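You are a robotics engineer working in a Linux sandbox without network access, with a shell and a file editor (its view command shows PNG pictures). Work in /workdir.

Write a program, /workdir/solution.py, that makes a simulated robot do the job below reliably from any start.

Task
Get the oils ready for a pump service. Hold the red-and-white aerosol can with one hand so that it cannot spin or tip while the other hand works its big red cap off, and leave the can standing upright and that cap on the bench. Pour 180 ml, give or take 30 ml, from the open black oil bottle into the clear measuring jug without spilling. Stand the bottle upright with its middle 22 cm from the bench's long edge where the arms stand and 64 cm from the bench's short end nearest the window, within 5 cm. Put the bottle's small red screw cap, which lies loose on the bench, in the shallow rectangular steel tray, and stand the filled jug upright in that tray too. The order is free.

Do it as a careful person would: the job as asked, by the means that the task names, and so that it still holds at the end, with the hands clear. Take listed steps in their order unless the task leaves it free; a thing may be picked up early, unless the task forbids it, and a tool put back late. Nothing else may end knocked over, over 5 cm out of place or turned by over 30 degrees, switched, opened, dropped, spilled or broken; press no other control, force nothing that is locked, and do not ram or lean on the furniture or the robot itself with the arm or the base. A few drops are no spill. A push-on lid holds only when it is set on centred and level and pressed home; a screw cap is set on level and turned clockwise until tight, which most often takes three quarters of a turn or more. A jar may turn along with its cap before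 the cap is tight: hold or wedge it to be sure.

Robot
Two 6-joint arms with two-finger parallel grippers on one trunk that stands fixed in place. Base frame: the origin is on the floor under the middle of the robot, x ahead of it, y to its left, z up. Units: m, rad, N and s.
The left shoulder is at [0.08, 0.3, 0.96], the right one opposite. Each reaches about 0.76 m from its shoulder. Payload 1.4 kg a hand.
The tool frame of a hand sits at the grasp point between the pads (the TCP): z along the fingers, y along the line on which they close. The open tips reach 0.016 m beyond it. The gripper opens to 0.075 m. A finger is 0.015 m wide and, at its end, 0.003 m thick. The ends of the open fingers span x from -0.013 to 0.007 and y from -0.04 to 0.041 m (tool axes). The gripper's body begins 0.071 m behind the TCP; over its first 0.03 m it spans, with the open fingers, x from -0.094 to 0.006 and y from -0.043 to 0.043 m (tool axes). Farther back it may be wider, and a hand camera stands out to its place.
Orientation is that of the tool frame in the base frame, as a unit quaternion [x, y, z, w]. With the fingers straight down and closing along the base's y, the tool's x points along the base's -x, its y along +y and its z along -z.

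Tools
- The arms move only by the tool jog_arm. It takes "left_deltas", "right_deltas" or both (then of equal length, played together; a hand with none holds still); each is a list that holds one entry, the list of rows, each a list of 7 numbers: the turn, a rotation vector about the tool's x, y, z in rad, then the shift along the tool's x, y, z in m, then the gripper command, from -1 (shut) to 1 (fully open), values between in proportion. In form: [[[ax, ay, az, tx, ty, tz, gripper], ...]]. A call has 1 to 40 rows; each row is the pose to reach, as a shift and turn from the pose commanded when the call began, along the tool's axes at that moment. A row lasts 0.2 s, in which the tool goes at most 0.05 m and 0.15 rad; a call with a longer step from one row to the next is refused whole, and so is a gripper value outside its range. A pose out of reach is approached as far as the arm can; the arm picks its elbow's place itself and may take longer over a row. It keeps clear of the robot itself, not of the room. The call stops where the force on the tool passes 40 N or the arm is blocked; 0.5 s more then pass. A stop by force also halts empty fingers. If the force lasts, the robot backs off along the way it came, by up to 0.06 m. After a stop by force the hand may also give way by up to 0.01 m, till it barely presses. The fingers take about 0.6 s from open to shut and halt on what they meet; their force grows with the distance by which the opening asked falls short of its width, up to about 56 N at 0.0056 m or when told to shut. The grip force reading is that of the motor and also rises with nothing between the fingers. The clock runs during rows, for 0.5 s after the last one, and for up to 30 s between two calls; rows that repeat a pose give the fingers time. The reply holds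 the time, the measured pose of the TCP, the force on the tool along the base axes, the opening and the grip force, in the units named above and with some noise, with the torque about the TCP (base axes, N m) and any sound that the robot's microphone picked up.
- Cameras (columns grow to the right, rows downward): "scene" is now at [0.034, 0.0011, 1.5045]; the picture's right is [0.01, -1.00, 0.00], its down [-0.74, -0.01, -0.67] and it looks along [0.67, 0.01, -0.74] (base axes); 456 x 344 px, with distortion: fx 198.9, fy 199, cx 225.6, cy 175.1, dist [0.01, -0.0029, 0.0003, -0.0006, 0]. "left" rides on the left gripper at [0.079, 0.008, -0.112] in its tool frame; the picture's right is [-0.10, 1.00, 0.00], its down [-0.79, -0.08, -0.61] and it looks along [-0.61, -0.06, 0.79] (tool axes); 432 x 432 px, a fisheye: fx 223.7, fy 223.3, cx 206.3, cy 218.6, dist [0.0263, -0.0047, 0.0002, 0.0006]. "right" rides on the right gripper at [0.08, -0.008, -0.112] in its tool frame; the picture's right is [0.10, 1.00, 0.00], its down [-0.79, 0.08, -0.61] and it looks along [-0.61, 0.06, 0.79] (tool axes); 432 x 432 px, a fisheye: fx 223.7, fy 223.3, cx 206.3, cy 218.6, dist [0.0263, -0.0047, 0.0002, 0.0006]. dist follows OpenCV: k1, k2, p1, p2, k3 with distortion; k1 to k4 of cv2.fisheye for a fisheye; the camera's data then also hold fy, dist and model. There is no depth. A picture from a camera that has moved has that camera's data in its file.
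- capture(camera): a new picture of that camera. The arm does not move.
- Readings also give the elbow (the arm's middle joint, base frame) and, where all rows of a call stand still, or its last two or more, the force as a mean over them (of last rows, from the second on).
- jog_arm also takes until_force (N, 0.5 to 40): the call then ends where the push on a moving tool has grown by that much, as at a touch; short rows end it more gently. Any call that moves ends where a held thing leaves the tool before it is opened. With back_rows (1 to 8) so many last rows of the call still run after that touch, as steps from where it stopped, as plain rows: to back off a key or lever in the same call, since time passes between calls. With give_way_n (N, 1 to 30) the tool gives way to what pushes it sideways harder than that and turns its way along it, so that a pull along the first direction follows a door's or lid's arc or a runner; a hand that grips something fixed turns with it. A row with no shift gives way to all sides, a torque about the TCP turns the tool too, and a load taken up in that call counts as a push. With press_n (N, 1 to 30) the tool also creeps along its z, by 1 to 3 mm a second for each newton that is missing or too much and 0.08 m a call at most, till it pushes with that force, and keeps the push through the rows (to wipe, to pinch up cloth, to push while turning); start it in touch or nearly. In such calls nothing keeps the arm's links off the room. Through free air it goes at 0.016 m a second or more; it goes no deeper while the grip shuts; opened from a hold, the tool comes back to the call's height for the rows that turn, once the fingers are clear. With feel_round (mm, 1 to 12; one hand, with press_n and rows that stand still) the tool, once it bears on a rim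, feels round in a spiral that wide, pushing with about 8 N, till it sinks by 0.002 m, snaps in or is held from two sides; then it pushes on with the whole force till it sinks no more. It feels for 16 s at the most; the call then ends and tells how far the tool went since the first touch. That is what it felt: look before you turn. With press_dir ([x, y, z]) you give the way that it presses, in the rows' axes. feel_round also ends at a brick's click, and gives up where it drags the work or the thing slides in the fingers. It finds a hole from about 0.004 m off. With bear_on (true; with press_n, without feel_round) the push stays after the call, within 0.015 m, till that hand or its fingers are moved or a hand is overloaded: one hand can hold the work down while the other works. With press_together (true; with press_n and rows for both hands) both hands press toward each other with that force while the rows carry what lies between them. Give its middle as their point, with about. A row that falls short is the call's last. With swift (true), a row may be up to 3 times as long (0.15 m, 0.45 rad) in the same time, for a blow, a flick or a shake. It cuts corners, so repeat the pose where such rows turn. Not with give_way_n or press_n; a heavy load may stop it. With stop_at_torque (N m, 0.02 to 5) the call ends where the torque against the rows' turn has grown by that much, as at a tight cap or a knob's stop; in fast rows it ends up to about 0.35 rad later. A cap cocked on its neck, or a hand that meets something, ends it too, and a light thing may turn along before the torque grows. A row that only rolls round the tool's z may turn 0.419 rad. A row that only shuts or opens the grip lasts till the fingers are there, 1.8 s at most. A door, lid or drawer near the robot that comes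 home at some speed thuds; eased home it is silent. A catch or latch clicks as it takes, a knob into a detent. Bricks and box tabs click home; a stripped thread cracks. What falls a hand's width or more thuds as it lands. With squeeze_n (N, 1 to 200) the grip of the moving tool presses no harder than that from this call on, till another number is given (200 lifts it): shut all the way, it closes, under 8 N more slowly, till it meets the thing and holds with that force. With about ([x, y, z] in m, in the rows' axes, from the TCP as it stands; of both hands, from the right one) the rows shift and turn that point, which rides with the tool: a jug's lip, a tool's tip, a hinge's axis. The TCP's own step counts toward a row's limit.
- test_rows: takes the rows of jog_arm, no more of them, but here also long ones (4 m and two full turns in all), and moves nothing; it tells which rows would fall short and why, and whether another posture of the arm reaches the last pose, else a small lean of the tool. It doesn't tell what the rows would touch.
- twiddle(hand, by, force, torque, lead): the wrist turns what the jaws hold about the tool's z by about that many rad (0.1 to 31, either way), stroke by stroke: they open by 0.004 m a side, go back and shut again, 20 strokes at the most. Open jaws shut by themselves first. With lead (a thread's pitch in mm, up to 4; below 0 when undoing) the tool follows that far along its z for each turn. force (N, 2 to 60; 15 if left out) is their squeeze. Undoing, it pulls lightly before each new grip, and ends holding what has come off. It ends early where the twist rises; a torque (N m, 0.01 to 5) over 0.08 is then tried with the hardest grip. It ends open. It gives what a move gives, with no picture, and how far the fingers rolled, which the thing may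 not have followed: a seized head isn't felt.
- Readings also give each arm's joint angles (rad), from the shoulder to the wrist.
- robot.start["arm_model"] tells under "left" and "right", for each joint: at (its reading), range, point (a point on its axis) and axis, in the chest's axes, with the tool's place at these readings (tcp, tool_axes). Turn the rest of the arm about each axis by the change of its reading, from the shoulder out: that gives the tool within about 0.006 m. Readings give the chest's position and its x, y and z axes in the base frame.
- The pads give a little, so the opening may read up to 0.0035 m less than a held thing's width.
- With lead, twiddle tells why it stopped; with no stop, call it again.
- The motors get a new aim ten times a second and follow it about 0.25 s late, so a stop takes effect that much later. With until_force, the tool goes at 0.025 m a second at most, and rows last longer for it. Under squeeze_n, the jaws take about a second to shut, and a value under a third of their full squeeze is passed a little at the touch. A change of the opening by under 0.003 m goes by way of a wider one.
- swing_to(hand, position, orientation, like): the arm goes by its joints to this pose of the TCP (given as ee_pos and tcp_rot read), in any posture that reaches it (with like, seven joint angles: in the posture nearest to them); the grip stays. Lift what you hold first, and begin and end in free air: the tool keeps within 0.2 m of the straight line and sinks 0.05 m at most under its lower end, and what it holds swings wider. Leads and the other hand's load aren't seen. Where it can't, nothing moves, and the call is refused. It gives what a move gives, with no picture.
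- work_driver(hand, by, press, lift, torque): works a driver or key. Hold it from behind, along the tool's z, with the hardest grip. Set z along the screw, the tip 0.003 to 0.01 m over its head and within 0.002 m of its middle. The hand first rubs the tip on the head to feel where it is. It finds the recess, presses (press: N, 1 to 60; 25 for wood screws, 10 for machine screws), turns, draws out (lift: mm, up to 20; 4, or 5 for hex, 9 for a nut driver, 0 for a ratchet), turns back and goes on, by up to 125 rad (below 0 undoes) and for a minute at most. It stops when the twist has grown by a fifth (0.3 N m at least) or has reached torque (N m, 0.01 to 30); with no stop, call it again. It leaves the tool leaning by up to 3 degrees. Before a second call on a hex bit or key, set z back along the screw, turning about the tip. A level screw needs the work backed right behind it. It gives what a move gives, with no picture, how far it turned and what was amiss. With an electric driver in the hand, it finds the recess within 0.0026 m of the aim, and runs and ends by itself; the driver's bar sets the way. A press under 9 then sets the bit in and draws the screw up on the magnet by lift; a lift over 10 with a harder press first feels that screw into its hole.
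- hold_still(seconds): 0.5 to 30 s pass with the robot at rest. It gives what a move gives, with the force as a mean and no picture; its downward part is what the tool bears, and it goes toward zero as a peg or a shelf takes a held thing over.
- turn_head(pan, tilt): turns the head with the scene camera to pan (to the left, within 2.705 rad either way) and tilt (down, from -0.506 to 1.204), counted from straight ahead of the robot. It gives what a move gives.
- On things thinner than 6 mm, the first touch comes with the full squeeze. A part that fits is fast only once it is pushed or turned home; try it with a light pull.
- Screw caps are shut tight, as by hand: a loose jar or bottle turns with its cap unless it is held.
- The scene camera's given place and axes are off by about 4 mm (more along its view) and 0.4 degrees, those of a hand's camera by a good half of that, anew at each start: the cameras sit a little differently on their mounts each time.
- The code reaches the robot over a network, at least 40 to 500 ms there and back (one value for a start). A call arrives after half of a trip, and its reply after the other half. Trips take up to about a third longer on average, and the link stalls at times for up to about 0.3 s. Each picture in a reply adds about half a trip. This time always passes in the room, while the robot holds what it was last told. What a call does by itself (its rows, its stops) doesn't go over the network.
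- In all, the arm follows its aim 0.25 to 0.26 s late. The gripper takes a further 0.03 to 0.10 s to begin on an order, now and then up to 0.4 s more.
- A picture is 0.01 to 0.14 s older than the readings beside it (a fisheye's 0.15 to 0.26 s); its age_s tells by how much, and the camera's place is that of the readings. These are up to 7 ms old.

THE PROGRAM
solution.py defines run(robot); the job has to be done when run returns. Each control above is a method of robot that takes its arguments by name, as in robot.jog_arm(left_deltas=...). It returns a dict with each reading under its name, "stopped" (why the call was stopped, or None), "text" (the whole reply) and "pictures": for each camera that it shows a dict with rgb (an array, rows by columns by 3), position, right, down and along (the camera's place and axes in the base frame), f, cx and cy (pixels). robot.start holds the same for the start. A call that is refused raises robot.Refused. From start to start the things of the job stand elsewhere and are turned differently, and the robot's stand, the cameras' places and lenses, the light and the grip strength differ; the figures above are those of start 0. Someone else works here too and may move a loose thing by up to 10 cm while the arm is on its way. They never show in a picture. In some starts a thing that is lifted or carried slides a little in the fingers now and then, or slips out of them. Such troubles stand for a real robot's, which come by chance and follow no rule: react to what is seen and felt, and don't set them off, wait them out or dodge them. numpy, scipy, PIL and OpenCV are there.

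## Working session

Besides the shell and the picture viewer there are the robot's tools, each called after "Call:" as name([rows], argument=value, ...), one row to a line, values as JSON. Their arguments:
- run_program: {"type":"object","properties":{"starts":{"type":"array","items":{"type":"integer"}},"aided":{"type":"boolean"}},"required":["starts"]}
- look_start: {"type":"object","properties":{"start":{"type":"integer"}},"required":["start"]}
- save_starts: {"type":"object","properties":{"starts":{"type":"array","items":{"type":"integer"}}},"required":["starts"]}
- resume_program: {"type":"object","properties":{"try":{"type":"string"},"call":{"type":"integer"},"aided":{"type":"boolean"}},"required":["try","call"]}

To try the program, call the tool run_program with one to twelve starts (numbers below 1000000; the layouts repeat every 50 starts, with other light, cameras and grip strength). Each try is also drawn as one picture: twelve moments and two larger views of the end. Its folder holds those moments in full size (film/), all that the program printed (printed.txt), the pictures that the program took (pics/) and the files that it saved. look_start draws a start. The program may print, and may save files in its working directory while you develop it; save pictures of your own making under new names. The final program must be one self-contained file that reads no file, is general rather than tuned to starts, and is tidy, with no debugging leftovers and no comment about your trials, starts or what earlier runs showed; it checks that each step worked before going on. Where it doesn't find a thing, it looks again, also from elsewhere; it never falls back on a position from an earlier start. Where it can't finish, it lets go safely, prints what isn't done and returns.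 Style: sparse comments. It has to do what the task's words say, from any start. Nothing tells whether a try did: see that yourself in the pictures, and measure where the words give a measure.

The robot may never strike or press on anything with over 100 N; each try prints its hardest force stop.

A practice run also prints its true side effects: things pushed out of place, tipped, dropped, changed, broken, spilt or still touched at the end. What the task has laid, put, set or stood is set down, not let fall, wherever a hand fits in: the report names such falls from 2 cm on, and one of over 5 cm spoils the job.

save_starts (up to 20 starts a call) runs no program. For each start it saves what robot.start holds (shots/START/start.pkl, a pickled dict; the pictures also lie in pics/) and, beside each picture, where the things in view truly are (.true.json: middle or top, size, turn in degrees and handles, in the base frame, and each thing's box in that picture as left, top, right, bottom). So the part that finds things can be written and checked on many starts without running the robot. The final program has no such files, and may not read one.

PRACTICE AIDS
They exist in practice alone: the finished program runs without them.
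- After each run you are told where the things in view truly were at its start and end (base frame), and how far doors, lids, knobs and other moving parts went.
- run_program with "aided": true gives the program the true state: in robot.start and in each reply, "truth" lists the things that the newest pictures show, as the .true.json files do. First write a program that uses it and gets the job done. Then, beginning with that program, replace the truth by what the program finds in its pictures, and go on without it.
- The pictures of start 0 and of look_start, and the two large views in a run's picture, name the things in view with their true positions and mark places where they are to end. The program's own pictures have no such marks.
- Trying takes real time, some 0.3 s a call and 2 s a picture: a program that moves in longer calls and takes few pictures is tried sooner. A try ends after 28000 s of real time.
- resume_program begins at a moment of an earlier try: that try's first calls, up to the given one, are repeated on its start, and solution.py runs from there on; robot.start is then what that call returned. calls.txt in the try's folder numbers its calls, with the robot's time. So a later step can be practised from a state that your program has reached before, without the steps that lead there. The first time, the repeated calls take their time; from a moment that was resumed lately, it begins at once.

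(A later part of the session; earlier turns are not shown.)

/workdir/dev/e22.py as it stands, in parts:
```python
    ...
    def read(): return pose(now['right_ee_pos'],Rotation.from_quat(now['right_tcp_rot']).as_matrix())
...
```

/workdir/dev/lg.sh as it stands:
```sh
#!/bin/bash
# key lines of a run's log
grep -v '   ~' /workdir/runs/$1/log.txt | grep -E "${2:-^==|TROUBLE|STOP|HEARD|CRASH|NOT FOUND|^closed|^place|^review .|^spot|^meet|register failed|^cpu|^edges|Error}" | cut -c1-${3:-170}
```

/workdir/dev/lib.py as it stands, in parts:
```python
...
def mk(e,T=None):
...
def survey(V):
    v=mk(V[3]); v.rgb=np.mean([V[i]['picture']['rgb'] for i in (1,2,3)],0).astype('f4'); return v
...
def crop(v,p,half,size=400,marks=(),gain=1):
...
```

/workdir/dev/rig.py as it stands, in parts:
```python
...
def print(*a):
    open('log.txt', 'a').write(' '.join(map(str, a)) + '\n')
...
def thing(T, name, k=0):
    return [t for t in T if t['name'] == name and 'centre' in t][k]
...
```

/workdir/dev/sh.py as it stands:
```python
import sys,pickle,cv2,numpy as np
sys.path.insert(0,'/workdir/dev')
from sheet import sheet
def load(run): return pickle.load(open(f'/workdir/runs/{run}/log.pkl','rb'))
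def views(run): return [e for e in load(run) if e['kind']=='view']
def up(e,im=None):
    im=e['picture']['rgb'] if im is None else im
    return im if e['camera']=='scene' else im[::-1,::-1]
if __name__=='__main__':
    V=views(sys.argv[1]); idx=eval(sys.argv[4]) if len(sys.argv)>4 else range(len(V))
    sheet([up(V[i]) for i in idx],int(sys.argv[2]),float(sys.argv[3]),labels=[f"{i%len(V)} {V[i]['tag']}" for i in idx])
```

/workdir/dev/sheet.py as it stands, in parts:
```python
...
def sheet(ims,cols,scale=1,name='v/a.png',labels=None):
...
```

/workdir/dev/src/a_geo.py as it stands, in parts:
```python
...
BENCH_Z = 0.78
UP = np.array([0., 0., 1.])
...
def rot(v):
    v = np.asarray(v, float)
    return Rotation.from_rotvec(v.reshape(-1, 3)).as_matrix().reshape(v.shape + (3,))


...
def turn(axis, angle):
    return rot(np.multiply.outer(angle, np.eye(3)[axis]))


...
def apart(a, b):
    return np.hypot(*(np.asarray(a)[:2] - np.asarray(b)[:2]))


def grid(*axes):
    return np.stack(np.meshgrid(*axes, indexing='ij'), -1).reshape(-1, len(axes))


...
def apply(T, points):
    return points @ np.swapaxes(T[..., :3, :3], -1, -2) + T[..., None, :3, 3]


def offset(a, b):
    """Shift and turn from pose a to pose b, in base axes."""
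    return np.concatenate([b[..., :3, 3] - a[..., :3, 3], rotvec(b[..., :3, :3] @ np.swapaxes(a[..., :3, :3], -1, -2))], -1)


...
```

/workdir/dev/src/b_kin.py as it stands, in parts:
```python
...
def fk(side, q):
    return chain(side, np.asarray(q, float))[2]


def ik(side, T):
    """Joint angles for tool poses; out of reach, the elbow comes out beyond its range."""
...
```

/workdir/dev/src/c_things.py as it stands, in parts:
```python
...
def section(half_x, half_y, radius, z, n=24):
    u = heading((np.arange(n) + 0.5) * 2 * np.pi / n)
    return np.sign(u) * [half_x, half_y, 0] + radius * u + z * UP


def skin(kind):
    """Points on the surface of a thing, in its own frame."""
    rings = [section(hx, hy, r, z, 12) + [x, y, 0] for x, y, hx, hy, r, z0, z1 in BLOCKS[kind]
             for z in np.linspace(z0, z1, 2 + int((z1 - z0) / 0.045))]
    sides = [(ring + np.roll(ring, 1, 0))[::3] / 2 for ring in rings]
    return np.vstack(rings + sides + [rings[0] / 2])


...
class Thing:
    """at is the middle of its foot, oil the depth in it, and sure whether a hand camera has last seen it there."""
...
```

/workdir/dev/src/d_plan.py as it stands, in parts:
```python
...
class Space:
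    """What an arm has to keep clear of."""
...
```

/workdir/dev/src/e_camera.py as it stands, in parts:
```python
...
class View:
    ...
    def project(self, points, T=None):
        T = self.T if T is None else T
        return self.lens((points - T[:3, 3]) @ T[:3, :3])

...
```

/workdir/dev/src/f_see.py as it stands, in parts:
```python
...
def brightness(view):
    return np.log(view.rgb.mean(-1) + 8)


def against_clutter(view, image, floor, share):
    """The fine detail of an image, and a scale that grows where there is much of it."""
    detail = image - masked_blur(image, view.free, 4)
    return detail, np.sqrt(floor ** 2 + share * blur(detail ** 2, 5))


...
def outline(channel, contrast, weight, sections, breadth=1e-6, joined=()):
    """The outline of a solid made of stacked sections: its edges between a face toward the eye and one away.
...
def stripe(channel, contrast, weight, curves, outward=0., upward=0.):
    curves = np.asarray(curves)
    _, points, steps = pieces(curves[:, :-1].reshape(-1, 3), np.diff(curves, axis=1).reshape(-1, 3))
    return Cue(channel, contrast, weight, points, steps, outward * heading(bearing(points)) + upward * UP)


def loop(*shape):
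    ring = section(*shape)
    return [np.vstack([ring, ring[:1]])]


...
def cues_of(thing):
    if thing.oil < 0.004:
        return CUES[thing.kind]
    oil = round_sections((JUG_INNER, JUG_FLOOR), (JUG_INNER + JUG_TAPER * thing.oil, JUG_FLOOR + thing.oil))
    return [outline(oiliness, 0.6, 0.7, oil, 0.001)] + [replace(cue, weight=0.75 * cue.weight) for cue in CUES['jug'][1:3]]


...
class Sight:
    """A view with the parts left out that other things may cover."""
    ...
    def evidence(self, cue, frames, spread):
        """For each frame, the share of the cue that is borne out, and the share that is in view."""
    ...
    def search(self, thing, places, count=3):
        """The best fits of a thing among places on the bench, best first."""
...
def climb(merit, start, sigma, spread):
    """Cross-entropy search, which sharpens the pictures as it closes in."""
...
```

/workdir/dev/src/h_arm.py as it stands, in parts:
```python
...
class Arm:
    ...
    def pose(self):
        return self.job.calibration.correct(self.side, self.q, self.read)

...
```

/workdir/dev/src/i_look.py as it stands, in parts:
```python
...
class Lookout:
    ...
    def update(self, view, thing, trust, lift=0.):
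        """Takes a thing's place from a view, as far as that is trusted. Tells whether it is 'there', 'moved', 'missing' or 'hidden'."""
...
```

```bash
cd /workdir; cat > dev/t56.py <<'E'
exec(open('/workdir/dev/lib.py').read())
import pickle
D=pickle.load(open(sys.argv[1],'rb'))
np.set_printoptions(precision=3,suppress=True,linewidth=200)
nn=lambda d:(1e3*np.linalg.norm(d[:3]),np.linalg.norm(d[3:]))
print(len(D),sum(bool(d['stop']) for d in D))
ok=[]
for d in D:
    pre=nn(offset(d['M0'],d['C0'])); worst=nn(offset(d['M0'],d['C'])); post=nn(offset(d['M'],d['C'])); mv=nn(offset(d['M0'],d['M']))
    if d['stop']: print('STOP %-14s pre %.1f %.3f worst %.1f %.3f dt %.1f'%(d['tag'],*pre,*worst,d['dt']),ik('right',d['C'])-ik('right',d['M0']),d['stop'][:18])
    else: ok.append((*post,*mv,d['tag'],ik('right',d['C'])-ik('right',d['M'])))
for key in (0,1):
    for o in sorted(ok,key=lambda o:-o[key])[:10]: print('ok lag %.1f %.3f moved %.1f %.3f %s'%o[:5],o[5])
E
python dev/t56.py runs/021_start21/d.pkl | head -60
```

```text
483 28
STOP up 3 3 0       pre 54.3 0.168 worst 58.8 0.168 dt 1.9 [ 0.001 -0.041 -0.035 -0.07  -0.006 -0.032] stopped in row 3 (
STOP up 3 1 2       pre 56.2 0.169 worst 60.7 0.169 dt 1.9 [ 0.003 -0.044 -0.04  -0.058 -0.001 -0.037] stopped in row 3 (
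STOP down           pre 75.0 0.221 worst 55.0 0.221 dt 1.9 [ 0.002 -0.022  0.    -0.177 -0.002 -0.032] stopped in row 3 (
STOP roll 3 1 0     pre 44.7 0.165 worst 44.7 0.177 dt 1.5 [ 0.002 -0.02  -0.015 -0.099 -0.002 -0.057] stopped in row 1 (
STOP roll 3 3 0     pre 45.4 0.161 worst 45.4 0.173 dt 1.9 [-0.001 -0.021 -0.014 -0.107 -0.006 -0.043] stopped in row 3 (
STOP pitch 3 3 0    pre 40.1 0.151 worst 40.1 0.161 dt 1.9 [ 0.001 -0.008 -0.011 -0.132  0.003 -0.016] stopped in row 3 (
STOP down           pre 44.3 0.138 worst 24.3 0.138 dt 1.9 [ 0.002 -0.002  0.031 -0.152 -0.001 -0.034] stopped in row 3 (
STOP down           pre 67.6 0.186 worst 47.6 0.186 dt 1.9 [ 0.001 -0.025  0.029 -0.173 -0.001 -0.037] stopped in row 3 (
STOP down           pre 75.8 0.197 worst 55.9 0.197 dt 1.9 [ 0.001 -0.037  0.029 -0.171 -0.002 -0.041] stopped in row 3 (
STOP down           pre 82.6 0.203 worst 62.7 0.203 dt 1.9 [ 0.    -0.046  0.024 -0.164 -0.002 -0.039] stopped in row 3 (
STOP roll 1 1 0     pre 70.5 0.185 worst 70.5 0.188 dt 1.5 [-0.    -0.053 -0.01  -0.105 -0.003 -0.044] stopped in row 1 (
STOP down           pre 89.5 0.221 worst 69.5 0.221 dt 1.9 [ 0.    -0.053  0.029 -0.179 -0.001 -0.04 ] stopped in row 3 (
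STOP roll 3 3 0     pre 67.0 0.183 worst 67.0 0.191 dt 1.9 [ 0.001 -0.049 -0.004 -0.111 -0.002 -0.055] stopped in row 3 (
STOP down           pre 85.9 0.210 worst 66.0 0.210 dt 1.9 [ 0.001 -0.052  0.033 -0.176 -0.003 -0.035] stopped in row 3 (
STOP down           pre 88.6 0.216 worst 68.7 0.216 dt 1.9 [-0.    -0.057  0.034 -0.177 -0.003 -0.039] stopped in row 3 (
STOP pitch 3 1 0    pre 70.7 0.183 worst 70.7 0.196 dt 1.5 [ 0.002 -0.047 -0.01  -0.125 -0.001 -0.033] stopped in row 1 (
STOP pitch 3 3 0    pre 68.3 0.180 worst 68.3 0.193 dt 1.9 [ 0.002 -0.047 -0.002 -0.133  0.003 -0.028] stopped in row 3 (
STOP pitch 3 1 2    pre 73.5 0.194 worst 73.5 0.207 dt 1.9 [ 0.001 -0.042 -0.021 -0.129  0.002 -0.034] stopped in row 3 (
STOP down           pre 82.1 0.191 worst 62.1 0.191 dt 1.9 [ 0.    -0.052  0.022 -0.156 -0.002 -0.016] stopped in row 3 (
STOP down           pre 75.5 0.178 worst 55.6 0.178 dt 1.9 [-0.001 -0.05   0.033 -0.153 -0.002 -0.019] stopped in row 3 (
STOP up 3 3 0       pre 67.9 0.162 worst 72.4 0.162 dt 1.9 [-0.    -0.053 -0.043 -0.059 -0.002 -0.017] stopped in row 3 (
STOP up 3 1 2       pre 62.5 0.162 worst 67.0 0.162 dt 1.9 [ 0.    -0.051 -0.025 -0.079 -0.002 -0.017] stopped in row 3 (
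STOP roll 1 1 0     pre 60.9 0.162 worst 60.9 0.164 dt 1.5 [ 0.004 -0.044 -0.016 -0.093 -0.    -0.027] stopped in row 1 (
STOP roll 3 1 0     pre 65.5 0.168 worst 65.5 0.176 dt 1.5 [ 0.001 -0.05  -0.016 -0.094 -0.001 -0.036] stopped in row 1 (
STOP roll 3 3 0     pre 61.3 0.159 worst 61.3 0.167 dt 1.9 [ 0.002 -0.049 -0.009 -0.094 -0.    -0.035] stopped in row 3 (
STOP pitch 1 1 0    pre 56.5 0.156 worst 56.5 0.160 dt 1.5 [-0.    -0.045  0.007 -0.118 -0.005 -0.009] stopped in row 1 (
STOP pitch 3 1 0    pre 63.6 0.160 worst 63.6 0.174 dt 1.4 [-0.002 -0.05   0.002 -0.123 -0.006 -0.008] stopped in row 1 (
STOP pitch 3 3 0    pre 63.0 0.164 worst 63.0 0.177 dt 1.9 [-0.    -0.047  0.001 -0.129 -0.    -0.007] stopped in row 3 (
ok lag 89.5 0.221 moved 0.0 0.000 swing [ 0.    -0.061 -0.036 -0.106 -0.001 -0.04 ]
ok lag 88.6 0.216 moved 0.0 0.000 swing [-0.    -0.064 -0.031 -0.104 -0.003 -0.039]
ok lag 87.0 0.213 moved 0.0 0.000 swing [-0.    -0.057 -0.042 -0.097 -0.003 -0.04 ]
ok lag 86.6 0.213 moved 0.0 0.000 swing [ 0.    -0.058 -0.039 -0.099 -0.002 -0.04 ]
ok lag 86.5 0.216 moved 0.0 0.000 swing [ 0.002 -0.056 -0.038 -0.105 -0.002 -0.038]
ok lag 85.9 0.210 moved 0.0 0.000 swing [ 0.001 -0.06  -0.033 -0.103 -0.003 -0.035]
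ok lag 84.7 0.203 moved 0.0 0.000 swing [ 0.001 -0.061 -0.035 -0.09  -0.001 -0.039]
ok lag 82.6 0.203 moved 0.0 0.000 swing [ 0.    -0.053 -0.041 -0.091 -0.002 -0.039]
ok lag 82.5 0.203 moved 0.0 0.000 swing [ 0.002 -0.057 -0.033 -0.095 -0.    -0.039]
ok lag 82.1 0.191 moved 0.0 0.000 swing [ 0.    -0.059 -0.043 -0.083 -0.002 -0.016]
ok lag 75.0 0.221 moved 0.0 0.000 swing [ 0.002 -0.051 -0.037 -0.111 -0.002 -0.032]
ok lag 75.3 0.221 moved 0.0 0.000 swing [-0.    -0.051 -0.037 -0.11  -0.005 -0.032]
ok lag 89.5 0.221 moved 0.0 0.000 swing [ 0.    -0.061 -0.036 -0.106 -0.001 -0.04 ]
ok lag 72.6 0.217 moved 0.0 0.000 swing [ 0.001 -0.05  -0.034 -0.105  0.    -0.038]
ok lag 88.6 0.216 moved 0.0 0.000 swing [-0.    -0.064 -0.031 -0.104 -0.003 -0.039]
ok lag 86.5 0.216 moved 0.0 0.000 swing [ 0.002 -0.056 -0.038 -0.105 -0.002 -0.038]
ok lag 87.0 0.213 moved 0.0 0.000 swing [-0.    -0.057 -0.042 -0.097 -0.003 -0.04 ]
ok lag 86.6 0.213 moved 0.0 0.000 swing [ 0.    -0.058 -0.039 -0.099 -0.002 -0.04 ]
ok lag 85.9 0.210 moved 0.0 0.000 swing [ 0.001 -0.06  -0.033 -0.103 -0.003 -0.035]
ok lag 73.7 0.209 moved 0.0 0.000 swing [ 0.001 -0.056 -0.039 -0.083 -0.005 -0.043]
```

```bash
cd /workdir; cat > dev/t57.py <<'E'
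exec(open('/workdir/dev/lib.py').read())
import pickle
D=pickle.load(open('runs/021_start21/d.pkl','rb'))
nn=lambda d:(1e3*np.linalg.norm(d[:3]),np.linalg.norm(d[3:]))
ok=[]
for d in D:
    if d['tag']=='swing' or d['stop']: continue
    ok.append((*nn(offset(d['M'],d['C'])),*nn(offset(d['M0'],d['M'])),d['n'],d['dt']))
ok=np.array(ok)
for n in (1,3):
    o=ok[ok[:,4]==n]; print('rows',n,len(o),'max pos',o[:,0].max().round(1))
    print(np.histogram(o[:,1],[0,.14,.15,.155,.16,.165,.17,.175,.18,.19,.2,.25])[0])
o=ok[(ok[:,1]>.16)]
print(len(o),'still ones',(o[:,3]<.002).sum(), 'dt',np.unique(o[:,[4,5]].round(1),axis=0,return_counts=True))
# sequences
seq=''
for d in D:
    if d['tag']=='swing': 
        if '!' in seq or '.17' in seq or '.18' in seq: print(seq[:200])
        seq=''; continue
    if d['tag']!='down' and '|' not in seq: seq=d['tag']+'|'+seq
    a=nn(offset(d['M'] if not d['stop'] else d['M0'],d['C']))[1]
    seq+=' %s%s'%(('%.3f'%a)[1:],'!' if d['stop'] else '')
E
python dev/t57.py
```

```text
rows 1 194 max pos 63.6
[92 46 28 13  9  4  1  1  0  0  0]
rows 3 189 max pos 73.5
[75 33 22 21 21  9  1  0  5  2  0]
53 still ones 5 dt (array([[1. , 0.9],
       [1. , 1. ],
       [1. , 1.1],
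       [3. , 1.3],
       [3. , 1.4],
       [3. , 1.5]]), array([ 1, 13,  1,  7, 30,  1]))
up 3 1 0| .149 .149 .154 .164 .175 .176
up 3 3 0| .149 .152 .160 .166 .168 .168!
up 3 1 2| .153 .153 .162 .169 .169!
 .221!
roll 3 1 0| .160 .160 .160 .165 .177!
roll 3 3 0| .161 .173!
roll 3 1 2| .166 .174 .169 .169 .163 .164
pitch 3 3 0| .162 .161 .156 .151 .161!
 .138!
 .186!
 .197!
 .203!
roll 1 1 0| .185 .188!
 .221!
roll 3 3 0| .182 .183 .191!
 .210!
 .216!
pitch 3 1 0| .183 .196!
pitch 3 3 0| .192 .180 .193!
pitch 3 1 2| .194 .207!
 .191!
 .178!
up 3 3 0| .162 .161 .162 .162!
up 3 1 2| .162 .162!
roll 1 1 0| .162 .164!
roll 3 1 0| .168 .176!
roll 3 3 0| .156 .159 .167!
pitch 1 1 0| .151 .156 .160!
pitch 3 1 0| .152 .161 .157 .160 .174!
pitch 3 3 0| .161 .160 .164 .177!
```

```bash
cd /workdir; awk 'NR>1{d=$2-p; if($4=="swing_to") printf "%.1f ", d} {p=$2}' runs/021_start21/calls.txt; echo; sed -n 270,282p runs/021_start21/calls.txt; python - <<'E'
exec(open('/workdir/dev/lib.py').read())
import pickle
for run in ['014_start0','015_start1','015_start52','016_start36','016_start55','017_start36','017_start21']:
    L=pickle.load(open('/workdir/runs/%s/log.pkl'%run,'rb'))
    rows=[(round(float(np.linalg.norm(offset(fk(e['side'],e['q']),fk(e['side'],e['commands'][-1]))[3:])),3),e['held'],e['who'][-2]+'.'+e['who'][-1]) for e in L if e['kind']=='move' and e['clock']<(547 if run=='017_start21' else 1e9)]
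    print(run,sum(r[0]>.15 for r in rows),sum(r[0]>.135 for r in rows),sorted(rows,key=lambda r:-r[0])[:3])
E
```

```text
1.2 0.9 1.0 1.0 1.0 1.0 1.0 1.0 1.0 1.1 1.1 1.1 1.2 1.0 1.0 1.1 1.0 1.0 1.0 1.0 1.0 1.1 1.1 1.1 1.4 1.0 1.0 1.0 1.0 1.0 1.0 1.0 1.0 1.1 1.0 1.0 1.2 0.9 1.0 1.0 1.0 1.1 1.0 1.0 1.1 1.1 1.0 1.0 1.4 1.1 1.0 1.0 1.0 1.1 1.0 1.0 1.0 1.0 1.1 1.0 1.2 1.1 1.0 1.0 1.0 1.0 1.1 1.0 1.0 1.0 1.1 1.1 
270 542.8 s jog_arm
271 543.1 s capture
272 544.2 s jog_arm
273 544.5 s capture
274 545.9 s jog_arm
275 547.1 s swing_to
276 548.5 s jog_arm
277 549.5 s jog_arm
278 550.5 s jog_arm
279 551.5 s jog_arm
280 552.4 s jog_arm
281 553.4 s jog_arm
282 554.4 s jog_arm
014_start0 0 0 [(0.122, 'bottle', 'close.slide'), (0.121, 'bottle', 'close.slide'), (0.121, 'jug', 'settle.wait')]
015_start1 0 3 [(0.139, 'bottle', 'travel.follow'), (0.138, 'bottle', 'fill.tip'), (0.137, 'bottle', 'fill.tip')]
015_start52 0 0 [(0.128, 'bottle', 'travel.follow'), (0.12, 'bottle', 'close.slide'), (0.12, 'bottle', 'close.slide')]
016_start36 0 0 [(0.13, 'bottle', 'travel.follow'), (0.123, 'bottle', 'close.slide'), (0.122, 'bottle', 'close.slide')]
016_start55 1 14 [(0.152, 'bottle', 'settle.wait'), (0.145, 'bottle', 'fill.tip'), (0.144, 'bottle', 'settle.wait')]
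017_start36 0 2 [(0.14, 'bottle', 'settle.wait'), (0.137, 'bottle', 'settle.wait'), (0.129, 'bottle', 'travel.follow')]
017_start21 7 13 [(0.164, 'bottle', 'pour.tip'), (0.163, 'bottle', 'fill.tip'), (0.157, 'bottle', 'fill.tip')]
```

```bash
cd /workdir
cat dev/t53.py; dev/lg.sh 017_start36 '^view (9[5-9]|10[0-9]) |^spot|TROUBLE|^closed' | tail -22
```

```text
# in-hand fits with the hand's own camera
exec(open('/workdir/dev/lib.py').read())
HALF = {'can': .081, 'open can': .081, 'big cap': .023, 'small cap': .011, 'bottle': .1115, 'jug': .0725}
def fit(s,thing,frame,pivot,play,swing,slides):
    def frames(x):
        R=rot(x[...,3:]); return frame@pose(x[...,:3]+pivot-R@pivot,R)
    sigma=np.array([play,play,.008,swing,swing,1e-6])
    def match(x,sharp): return s.match(cues_of(thing),frames(x),sharp)
    def merit(x,sharp): return match(x,sharp)[0]-.005*np.minimum(np.square(x/sigma),9).sum(1)
    xs=np.array([climb(merit,np.r_[0,0,-sl,0,0,0],sigma,.005) for sl in slides]); m=merit(xs,.001); x=xs[m.argmax()]
    return x,match(x[None],.001)[:,0],m,frames(x)
kinds=sys.argv[1].split(','); tiles=[]
for run in sorted(p.split('/')[-1] for p in glob.glob('/workdir/runs/01[3-9]_*')):
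    V=views(run)
    for i,e in enumerate(V):
        c=e['camera']
        if c=='scene' or e['arms'][c]['held'] not in kinds or e['tag'].endswith('place'): continue
        a=e['arms'][c]; kind=a['held']; k=kind.replace('open ','')
        frame=fk(c,a['q'])@a['hold']; v=mk(e); th=Thing(kind,frame[:3,3],oil=e['things'][k][3] if len(e['things'][k])>3 else .024*(k=='jug'))
        s=Sight(v,[]); pivot=np.linalg.inv(a['hold'])[:3,3]
        x,q,m,F=fit(s,th,frame,pivot,.002 if k=='jug' else .003,.06 if k=='jug' else .02,(0,) if k=='jug' else (0,.015,.03,.05,.07))
        t=e['seen'].get(k); mid=HALF[kind]*UP[None]
        print(run,i,kind,e['tag'],'x',1e3*x[:3],np.degrees(x[3:5]),'%.2f/%.2f'%tuple(q),100*m,'foot moved',1e3*(F[:3,3]-frame[:3,3]),'true-before',None if t is None else 1e3*(t[:3]-apply(frame,mid)[0]),'after',None if t is None else 1e3*(t[:3]-apply(F,mid)[0]),t is not None and t[4])
        tiles.append(crop(v,apply(frame,mid*(.3 if k=='jug' else 1))[0],.12,300,[(cues_of(th)[:2],frame,(255,0,0)),(cues_of(th)[:2],F,(0,255,255))]))
sheet(tiles[-24:],6,1)
spot big cap [-0.3 -0.3 0.1 0.4 -0.0] 0.37/0.63 [368.1 367.9 368.7 351.7 -30.0]
closed bottle 0.0571
spot bottle [-0.3 4.0 0.3 0.0 -0.1] 0.17/0.27 0.18/0.26 [346.3 345.4 337.8 332.5 98.5]
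spot bottle [1.9 -0.4 1.4 -0.1 0.0] 0.13/0.35 0.18/0.28 [307.3 307.4 307.3 306.0 301.5]
spot bottle [0.9 -0.7 -0.4 -0.0 -0.0] 0.20/0.57 0.23/0.40 [430.2 429.2 425.4 417.6 -1.1]
spot bottle [1.1 -1.9 -6.3 -0.0 -0.2] 0.21/0.53 [206.5 205.2 196.7 196.3 197.4]
spot bottle [0.6 0.2 -0.5 -0.1 -0.0] 0.21/0.59 [207.8 207.2 193.9 195.9 195.1]
view 95 scene pick.review
view 96 left reach.confirm
view 97 left reach.confirm
closed jug 0.0082
view 98 left pick.lift (jug [8.2 -14.0 -17.4] tilt 4)
view 99 left hover.reseat (jug [14.2 -14.2 -18.5] tilt 4)
spot jug [0.3 -0.2 -0.8 0.1 93.6] 0.13/0.60 [119.6]
view 100 left hover.review (jug [16.7 -18.2 -20.3] tilt 4)
view 101 scene hover.review (jug [16.7 -18.2 -20.3] tilt 4)
view 102 left stow.place (jug [16.7 -18.2 -20.3] tilt 4)
view 103 left place.set_down (jug [18.8 -19.0 -14.1] tilt 4)
TROUBLE the jug came down on something (attempt stow_jug stow place set_down)
view 104 right seen.review
view 105 left seen.review
view 106 left seen.review
```

```bash
cd /workdir; cat > dev/t58.py <<'E'
# in-hand fits of the jug with slide
exec(open('/workdir/dev/lib.py').read())
def fit(s,cues,frame,pivot,slides):
    def frames(x):
        R=rot(np.c_[x[:,3:],np.zeros(len(x))]); return frame@pose(x[:,:3]+pivot-R@pivot,R)
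    sigma=np.array([.001,.001,.005,.06,.06])
    def match(x,sharp): return s.match(cues,frames(x),sharp)
    def merit(x,sharp): return match(x,sharp)[0]-.005*np.minimum(np.square(x/sigma),[9,9,4,9,9]).sum(1)
    xs=np.array([climb(merit,np.r_[0,0,-sl,0,0],sigma,.005) for sl in slides]); m=merit(xs,.001); x=xs[m.argmax()]
    return x,match(x[None],.001)[:,0],m,frames(x[None])[0]
tiles=[]
for run in sorted(p.split('/')[-1] for p in glob.glob('/workdir/runs/01[4-7]_*')):
    V=views(run)
    for i,e in enumerate(V):
        c=e['camera']
        if c=='scene' or e['arms'][c]['held']!='jug' or e['tag'].endswith('place') or e['tag'].endswith('review'): continue
        a=e['arms'][c]
        frame=fk(c,a['q'])@a['hold']; v=mk(e); th=Thing('jug',frame[:3,3],oil=e['things']['jug'][3] if len(e['things']['jug'])>3 else .024)
        s=Sight(v,[]); pivot=np.linalg.inv(a['hold'])[:3,3]
        t=e['seen'].get('jug'); mid=.0725*UP[None]
        print(run,i,e['tag'],'w %.4f'%a['width'],'true-before',None if t is None else 1e3*(t[:3]-apply(frame,mid)[0]),t is not None and t[4])
        for name,cues in (('std',cues_of(th)),('marks',cues_of(th)+[replace(JUG_MARKS,weight=.25)])):
            x,q,m,F=fit(s,cues,frame,pivot,(0,.01,.02))
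            print('    ',name,'x',1e3*x[:3],np.degrees(x[3:5]),'%.2f/%.2f'%tuple(q),100*m,'after',None if t is None else 1e3*(t[:3]-apply(F,mid)[0]))
        im=np.clip(v.rgb,0,255).astype('u1').copy()
        for T,col in ((frame,(255,0,0)),(F,(0,255,255))):
            for p in v.project(apply(T,np.vstack([section(0,0,.06,JUG_H,48),section(0,0,.048,.003,36),JUG_MARKS.points]))): cv2.circle(im,(int(p[0]),int(p[1])),1,col,-1)
        tiles.append(im)
sheet(tiles[-8:],4,1)
E
export OMP_NUM_THREADS=1 OPENBLAS_NUM_THREADS=1; python dev/t58.py
```

```text
014_start0 86 pick.close w 0.0062 true-before [ 1.1  1.9 -2.9] 0.0
     std x [-0.1  0.   0.5] [1.  0.1] 0.46/0.90 [45.6 45.5 44.4] after [ 2.   2.2 -2.5]
     marks x [0.2 1.  0.8] [0.6 0.3] 0.67/1.15 [66.5 66.3 66.3] after [ 2.6  1.9 -3. ]
015_start1 142 pick.close w 0.0040 true-before [16.3  1.3  1. ] 3.0
     std x [-0.3 -1.  -1.7] [-2.  -3.5] 0.46/0.94 [44.7 44.7 44.7] after [13.3  4.2  0.9]
     marks x [-0.4  0.  -0.3] [-2.4 -3.1] 0.63/1.18 [61.1 61.8 61.1] after [13.8  3.5 -1. ]
015_start36 166 pick.close w 0.0065 true-before [  9.9 -10.1  -1.5] 1.0
     std x [ 0.8 -0.2 -3.7] [ 2.3 -3.1] 0.42/0.85 [40.3 40.4 40. ] after [ 7.9 -6.5  2.2]
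     marks x [ 0.6 -1.4 -2.1] [ 1.2 -2.7] 0.45/1.07 [42.9 42.9 40.8] after [10.2 -7.   1.3]
015_start52 88 pick.close w 0.0069 true-before [-9.   0.  -2.1] 2.0
     std x [ 0.  -0.3  4.4] [-0.8  2.4] 0.54/0.94 [53.4 53.4 50.1] after [-10.1   2.2  -6.8]
     marks x [-1.   0.5  3.7] [-1.5  2. ] 0.73/1.18 [71.5 71.1 67.9] after [-10.    2.9  -6.9]
016_start36 109 pick.close w 0.0061 true-before [ 10.4 -13.   -0.8] 1.0
     std x [ 0.8  0.2 -4.2] [ 3.1 -4. ] 0.40/0.85 [38.3 38.3 37.9] after [ 7.  -7.9  3.3]
     marks x [ 1.9  0.3 -0.2] [ 1.2 -3. ] 0.50/1.10 [47.9 47.9 47.1] after [ 8.9 -8.   0.2]
016_start55 111 pick.close w 0.0038 true-before [ 6.4 -4.6 -0.9] 2.0
     std x [-0.1 -0.4 -4.9] [-2.6 -4.1] 0.50/0.94 [48.1 48.1 48. ] after [ 3.5 -0.8  1.2]
     marks x [ 0.6 -1.  -1.3] [-2.  -2.5] 0.65/1.19 [63.6 63.9 61.8] after [ 4.3 -1.  -1.7]
017_start21 161 pick.lift w 0.0055 true-before [ 5.5 -3.7 -0.3] 1.0
     std x [-0.8  0.1 -5.3] [1.  5.3] 0.45/0.94 [42.4 42.4 42.2] after [-0.2 -2.6  4.4]
     marks x [-0.9 -2.  -5.8] [1.3 5.2] 0.48/1.14 [44.  44.1 44.1] after [-0.2 -4.4  4.6]
017_start21 162 hover.reseat w 0.0054 true-before [ 5.9 -5.4  0.9] 3.0
     std x [-0.2  0.6 -5.2] [0.5 5.1] 0.49/0.94 [46.6 47.  44.8] after [ 4.4 -0.5  6. ]
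     marks x [-0.1 -1.7 -5.4] [1.1 5.2] 0.52/1.14 [48.7 48.6 48.5] after [ 2.9 -1.5  5.7]
017_start21 167 hover.reseat w 0.0054 true-before [ 4.7 -0.7  5.8] 5.0
     std x [-0.7 -0.2  1.5] [ 0.4 -0.3] 0.53/0.94 [52.7 52.6 51.7] after [ 4.7 -0.2  3.8]
     marks x [ 0.2 -1.7 -3.6] [2.2 1.5] 0.52/1.14 [49.5 50.4 48.6] after [4.5 0.7 7.3]
017_start21 171 place.set_down w 0.0054 true-before [ 4.9 -0.5  7.1] 5.0
     std x [-0.3  0.4  1.3] [ 0.  -0.6] 0.58/0.94 [58.  57.9 57.9] after [ 5.4 -0.5  5.7]
     marks x [0.4 3.7 2.9] [-1.3 -0.3] 0.64/1.14 [56.1 56.2 59.1] after [7.2 0.  5.5]
017_start36 98 pick.lift w 0.0041 true-before [  8.2 -14.  -17.4] 4.0
     std x [  0.2   0.2 -13.9] [ 1.3 -1.4] 0.38/0.67 [33.7 34.9 36.1] after [  6.9 -12.5  -4. ]
     marks x [  0.7  -0.2 -15.5] [ 1.8 -1.8] 0.46/0.92 [43.6 43.7 43.8] after [  6.7 -11.7  -2.8]
017_start36 99 hover.reseat w 0.0041 true-before [ 14.2 -14.2 -18.5] 4.0
     std x [  0.1   0.1 -21.1] [ 2.5 -3.3] 0.23/0.66 [19.7 19.9 19.8] after [ 10.5 -12.6   1.6]
     marks x [ -0.6  -0.5 -15.2] [0.2 1.7] 0.32/0.86 [28.2 29.9 29.6] after [ 15.6 -15.9  -4.3]
017_start36 103 place.set_down w 0.0042 true-before [ 18.8 -19.  -14.1] 4.0
     std x [ -0.2   1.2 -17.2] [ 0.7 -4.4] 0.22/0.62 [17.9 18.4 17.8] after [ 14.1 -16.4   4. ]
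     marks x [  0.1   0.1 -14.5] [-0.4 -3.1] 0.34/0.86 [30.9 31.7 31.6] after [ 16.5 -16.1   1.9]
```

View /workdir/v/a.png

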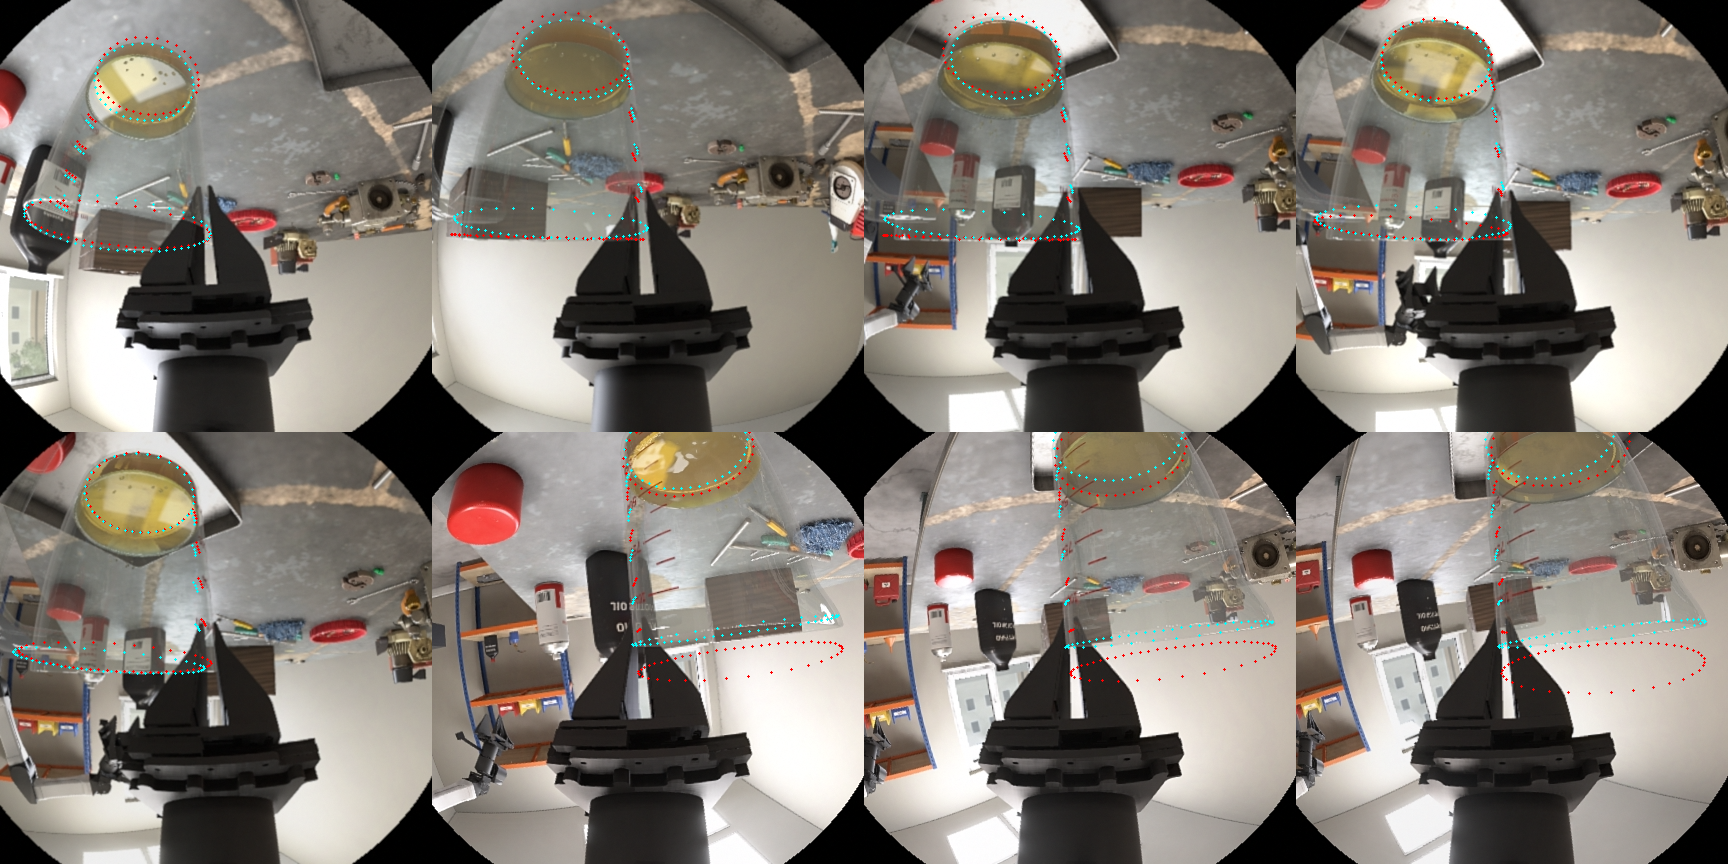

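```bash
cd /workdir; cat > dev/t59.py <<'E'
# scene candidates: true rank/quality, best false; hand views: true and best false tray
exec(open('/workdir/dev/lib.py').read())
runs=sorted(p.split('/')[-1] for p in glob.glob('/workdir/runs/01[2-7]_*'))
for run in runs:
    try: V=views(run)
    except Exception as e: continue
    if len(V)<4: continue
    v=survey(V); T={}
    for e in V[:4]: T.update(e['truth'])
    if 'edge' not in T: continue
    edge=T['edge']; out=run; placed=[]
    for kind in ('can','bottle','small cap','tray','jug'):
        pitch=PITCH[kind]; places=grid(np.arange(edge+.02,edge+.37,pitch),np.arange(-.55,.55,pitch),[BENCH_Z])
        room=0.015 if kind=='tray' else .6*BLOCKS[kind][0,2:5].max()
        places=places[Space([t for t in placed if t.kind!='tray']).gap(places[:,None],room)>0]
        F=Sight(v,v.covers+[apply(t.frame,skin(t.kind)) for t in placed if t.kind!='tray']).search(Thing(kind,np.zeros(3)),places,4)
        t=T[kind]; good=[apart(f.thing.at,t)<.03 for f in F]
        tq=max([f.quality for f,g in zip(F,good) if g],default=0); fq=max([f.quality for f,g in zip(F,good) if not g],default=0)
        out+=' | %s %s %.2f %.2f'%(kind[:3],good.index(True) if any(good) else '-',tq,fq)
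        placed.append(Thing(kind,np.r_[t[:2],BENCH_Z],t[3]))
    print(out,flush=True)
E
export OMP_NUM_THREADS=1 OPENBLAS_NUM_THREADS=1; time python dev/t59.py
```

```text
012_start52 | can 0 0.49 0.26 | bot 0 0.52 0.00 | sma 0 0.60 0.00 | tra 0 0.55 0.36 | jug 0 0.53 0.22
012_start53 | can 0 0.44 0.27 | bot 0 0.59 0.00 | sma 0 0.59 0.00 | tra 0 0.39 0.27 | jug 0 0.49 0.40
012_start54 | can 0 0.52 0.26 | bot 0 0.51 0.00 | sma 0 0.60 0.33 | tra 0 0.34 0.35 | jug 0 0.58 0.30
012_start55 | can 0 0.45 0.26 | bot 0 0.53 0.20 | sma 0 0.58 0.00 | tra 0 0.42 0.27 | jug 0 0.55 0.38
012_start56 | can 0 0.43 0.28 | bot 0 0.51 0.30 | sma 0 0.60 0.00 | tra 0 0.37 0.28 | jug 0 0.50 0.37
012_start57 | can 0 0.43 0.26 | bot 0 0.53 0.24 | sma 0 0.57 0.33 | tra 0 0.50 0.28 | jug 0 0.50 0.36
012_start58 | can 0 0.41 0.27 | bot 0 0.60 0.31 | sma 0 0.57 0.34 | tra 0 0.42 0.28 | jug 0 0.48 0.35
012_start59 | can 0 0.43 0.28 | bot 0 0.53 0.00 | sma 0 0.58 0.00 | tra 0 0.59 0.36 | jug 0 0.39 0.30
012_start60 | can 0 0.46 0.25 | bot 0 0.57 0.25 | sma 0 0.59 0.00 | tra 0 0.54 0.30 | jug 0 0.46 0.37
012_start61 | can 0 0.44 0.26 | bot 0 0.53 0.30 | sma 0 0.59 0.34 | tra 0 0.50 0.32 | jug 0 0.45 0.30
012_start62 | can 0 0.36 0.26 | bot 0 0.59 0.20 | sma 0 0.51 0.34 | tra 0 0.52 0.41 | jug 0 0.39 0.37
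012_start63 | can 0 0.42 0.28 | bot 0 0.55 0.00 | sma 0 0.59 0.00 | tra 0 0.56 0.31 | jug 0 0.34 0.32
013_start0 | can 0 0.46 0.27 | bot 0 0.56 0.00 | sma 0 0.59 0.00 | tra 0 0.48 0.24 | jug 0 0.40 0.33
013_start2 | can 0 0.41 0.26 | bot 0 0.52 0.20 | sma 0 0.59 0.00 | tra 0 0.59 0.31 | jug 0 0.46 0.27
014_start0 | can 0 0.46 0.26 | bot 0 0.56 0.21 | sma 0 0.60 0.00 | tra 0 0.49 0.26 | jug 0 0.41 0.34
014_start1 | can 0 0.43 0.26 | bot 0 0.61 0.00 | sma 0 0.59 0.00 | tra 0 0.61 0.33 | jug 0 0.49 0.26
015_start1 | can 0 0.43 0.26 | bot 0 0.61 0.00 | sma 0 0.59 0.00 | tra 0 0.62 0.32 | jug 0 0.49 0.27
015_start36 | can 0 0.48 0.28 | bot 0 0.59 0.00 | sma 0 0.61 0.00 | tra 0 0.48 0.41 | jug 0 0.48 0.28
015_start52 | can 0 0.49 0.26 | bot 0 0.52 0.00 | sma 0 0.60 0.00 | tra 0 0.56 0.37 | jug 0 0.49 0.25
016_start36 | can 0 0.47 0.28 | bot 0 0.60 0.00 | sma 0 0.61 0.00 | tra 0 0.48 0.41 | jug 0 0.46 0.26
016_start55 | can 0 0.45 0.27 | bot 0 0.54 0.20 | sma 0 0.58 0.00 | tra 0 0.41 0.27 | jug 0 0.53 0.39
017_start21 | can 0 0.41 0.26 | bot 0 0.63 0.00 | sma 0 0.57 0.00 | tra 0 0.50 0.32 | jug 0 0.37 0.26
017_start36 | can 0 0.47 0.28 | bot 0 0.60 0.00 | sma 0 0.61 0.00 | tra 0 0.48 0.41 | jug 0 0.46 0.26
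017_start4 | can 0 0.45 0.26 | bot 0 0.52 0.00 | sma 0 0.60 0.34 | tra 1 0.29 0.30 | jug 0 0.47 0.30
real	2m1.349s
user	2m1.466s
sys	0m2.128s
```

```bash
cd /workdir; cat > dev/t60.py <<'E'
exec(open('/workdir/dev/lib.py').read())
tiles=[]
for run in ['017_start4','012_start54','012_start56','012_start53','016_start55','012_start58','014_start0','012_start62','014_start1','017_start36']:
    V=views(run); v=survey(V); T={}
    for e in V[:4]: T.update(e['truth'])
    t=T['tray']; F=pose(np.r_[t[:2],BENCH_Z],turn(2,t[3]))
    s=Sight(v,v.covers)
    print(run,t[:2]*1e3,np.degrees(t[3]).round(),[ '%.2f/%.2f'%tuple(s.evidence(c,F[None],.001)[:,0]) for c in CUES['tray']])
    tiles.append(crop(v,t[:3],.15,320))
sheet(tiles,5,1)
E
export OMP_NUM_THREADS=1 OPENBLAS_NUM_THREADS=1; time python dev/t60.py
```

```text
017_start4 [474. 222.] -170.0 ['0.24/1.00', '-0.38/1.00']
012_start54 [474. 222.] -170.0 ['0.41/1.00', '0.16/1.00']
012_start56 [486. 305.] 7.0 ['0.55/1.00', '-0.40/1.00']
012_start53 [428. 279.] -143.0 ['-0.05/1.00', '0.48/1.00']
016_start55 [446. 297.] -167.0 ['0.46/1.00', '-0.20/1.00']
012_start58 [457. 228.] 13.0 ['0.58/1.00', '-0.45/1.00']
014_start0 [517. 316.] -131.0 ['0.55/1.00', '0.24/1.00']
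012_start62 [402. 306.] -60.0 ['0.66/1.00', '-0.37/1.00']
014_start1 [479. 344.] 69.0 ['0.67/1.00', '0.33/1.00']
017_start36 [530. 349.] -56.0 ['0.51/1.00', '-0.51/1.00']
real	0m1.298s
user	0m0.868s
sys	0m0.347s
```

View /workdir/v/a.png

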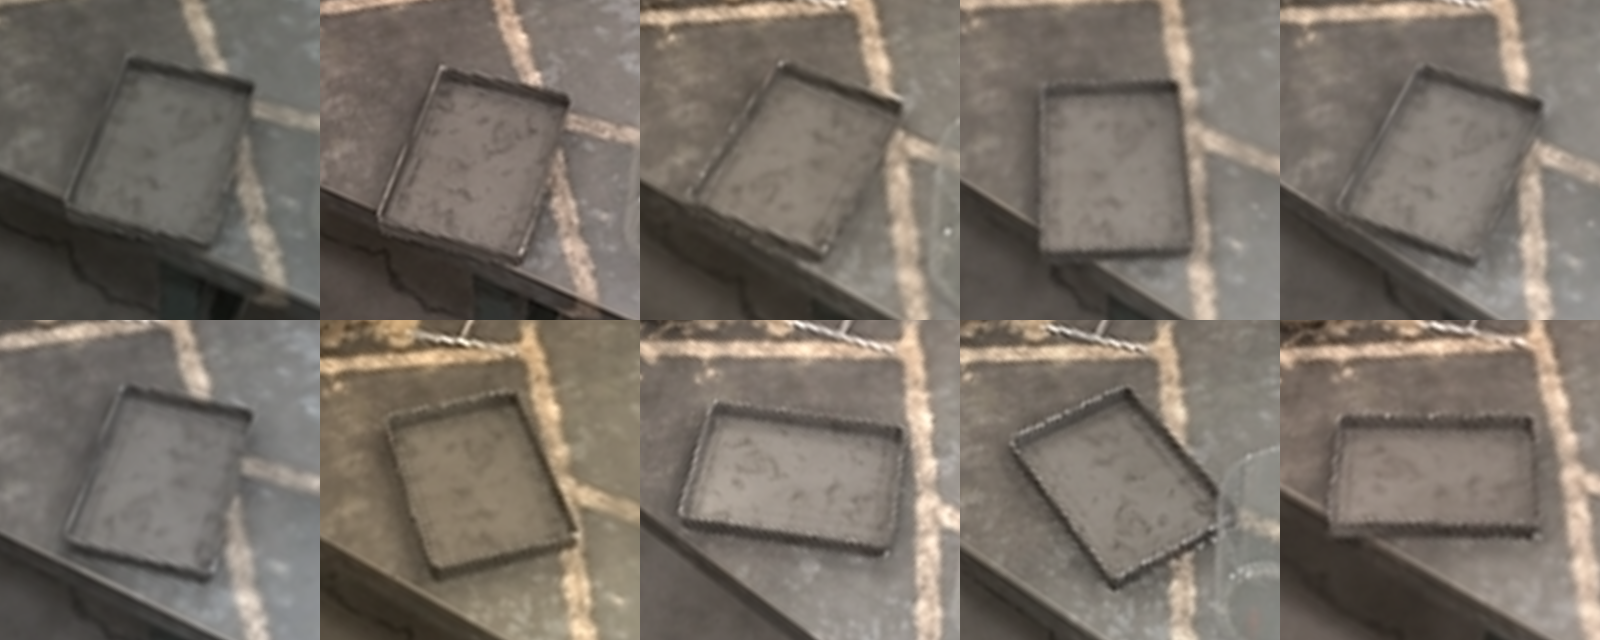

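```bash
cd /workdir; cat > dev/t61.py <<'E'
exec(open('/workdir/dev/lib.py').read())
L=lambda z: loop(TRAY_X - 0.007, TRAY_Y - 0.007, 0.008, z)
def relief(view): return np.divide(*against_clutter(view, brightness(view), 0.06, 1))
VAR={'now':CUES['tray'],
 'sheen':[stripe(sheen,-.8,.7,L(.011),upward=.009),stripe(sheen,.6,.3,L(TRAY_H))],
 'sheen1':[stripe(sheen,-.8,1,L(.011),upward=.009)],
 'sheen.85':[stripe(sheen,-.8,.85,L(.011),upward=.009),stripe(sheen,.6,.15,L(TRAY_H))],
 'floor':[stripe(sheen,-.8,.6,L(.011),upward=.009),outline(sheen,.6,.25,[(TRAY_X-.012,TRAY_Y-.012,.008,.002),(TRAY_X-.012,TRAY_Y-.012,.008,.003)]),stripe(sheen,.6,.15,L(TRAY_H))],
}
runs=['017_start4','012_start54','012_start56','012_start53','016_start55','012_start58','014_start0','012_start62','014_start1','017_start36','012_start52','012_start59']
print(list(VAR))
for run in runs[int(sys.argv[1])::2]:
    V=views(run); v=survey(V); T={}
    for e in V[:4]: T.update(e['truth'])
    edge=T['edge']; out=run; placed=[Thing(k,np.r_[T[k][:2],BENCH_Z],T[k][3]) for k in ('can','bottle','small cap')]
    places=grid(np.arange(edge+.02,edge+.37,.008),np.arange(-.55,.55,.008),[BENCH_Z]); places=places[Space(placed).gap(places[:,None],.015)>0]
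    for name,c in VAR.items():
        CUES['tray']=c
        F=Sight(v,v.covers+[apply(t.frame,skin(t.kind)) for t in placed]).search(Thing('tray',np.zeros(3)),places,4)
        t=T['tray']; good=[apart(f.thing.at,t)<.03 for f in F]
        tq=max([f.quality for f,g in zip(F,good) if g],default=0); fq=max([f.quality for f,g in zip(F,good) if not g],default=0)
        out+=' | %.2f %.2f'%(tq,fq)
    print(out,flush=True)
E
export OMP_NUM_THREADS=1 OPENBLAS_NUM_THREADS=1; python dev/t61.py 0 > /tmp/a & python dev/t61.py 1 > /tmp/b; wait; cat /tmp/a /tmp/b
```

```text
['now', 'sheen', 'sheen1', 'sheen.85', 'floor']
017_start4 | 0.29 0.30 | 0.30 0.26 | 0.50 0.37 | 0.38 0.31 | 0.43 0.30
012_start56 | 0.37 0.28 | 0.40 0.25 | 0.58 0.35 | 0.47 0.29 | 0.50 0.29
016_start55 | 0.41 0.27 | 0.40 0.27 | 0.52 0.36 | 0.45 0.31 | 0.47 0.30
014_start0 | 0.49 0.26 | 0.47 0.28 | 0.71 0.39 | 0.58 0.32 | 0.59 0.26
014_start1 | 0.61 0.33 | 0.56 0.29 | 0.75 0.38 | 0.63 0.33 | 0.64 0.32
012_start52 | 0.55 0.36 | 0.51 0.34 | 0.74 0.42 | 0.61 0.37 | 0.60 0.37
['now', 'sheen', 'sheen1', 'sheen.85', 'floor']
012_start54 | 0.34 0.35 | 0.32 0.25 | 0.49 0.36 | 0.37 0.30 | 0.39 0.27
012_start53 | 0.39 0.27 | 0.38 0.27 | 0.64 0.39 | 0.50 0.30 | 0.53 0.31
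012_start58 | 0.42 0.28 | 0.38 0.24 | 0.56 0.36 | 0.46 0.29 | 0.48 0.22
012_start62 | 0.52 0.41 | 0.47 0.39 | 0.63 0.49 | 0.53 0.43 | 0.55 0.44
017_start36 | 0.48 0.41 | 0.46 0.39 | 0.59 0.49 | 0.51 0.43 | 0.53 0.43
012_start59 | 0.59 0.36 | 0.55 0.33 | 0.75 0.46 | 0.63 0.39 | 0.65 0.40
```

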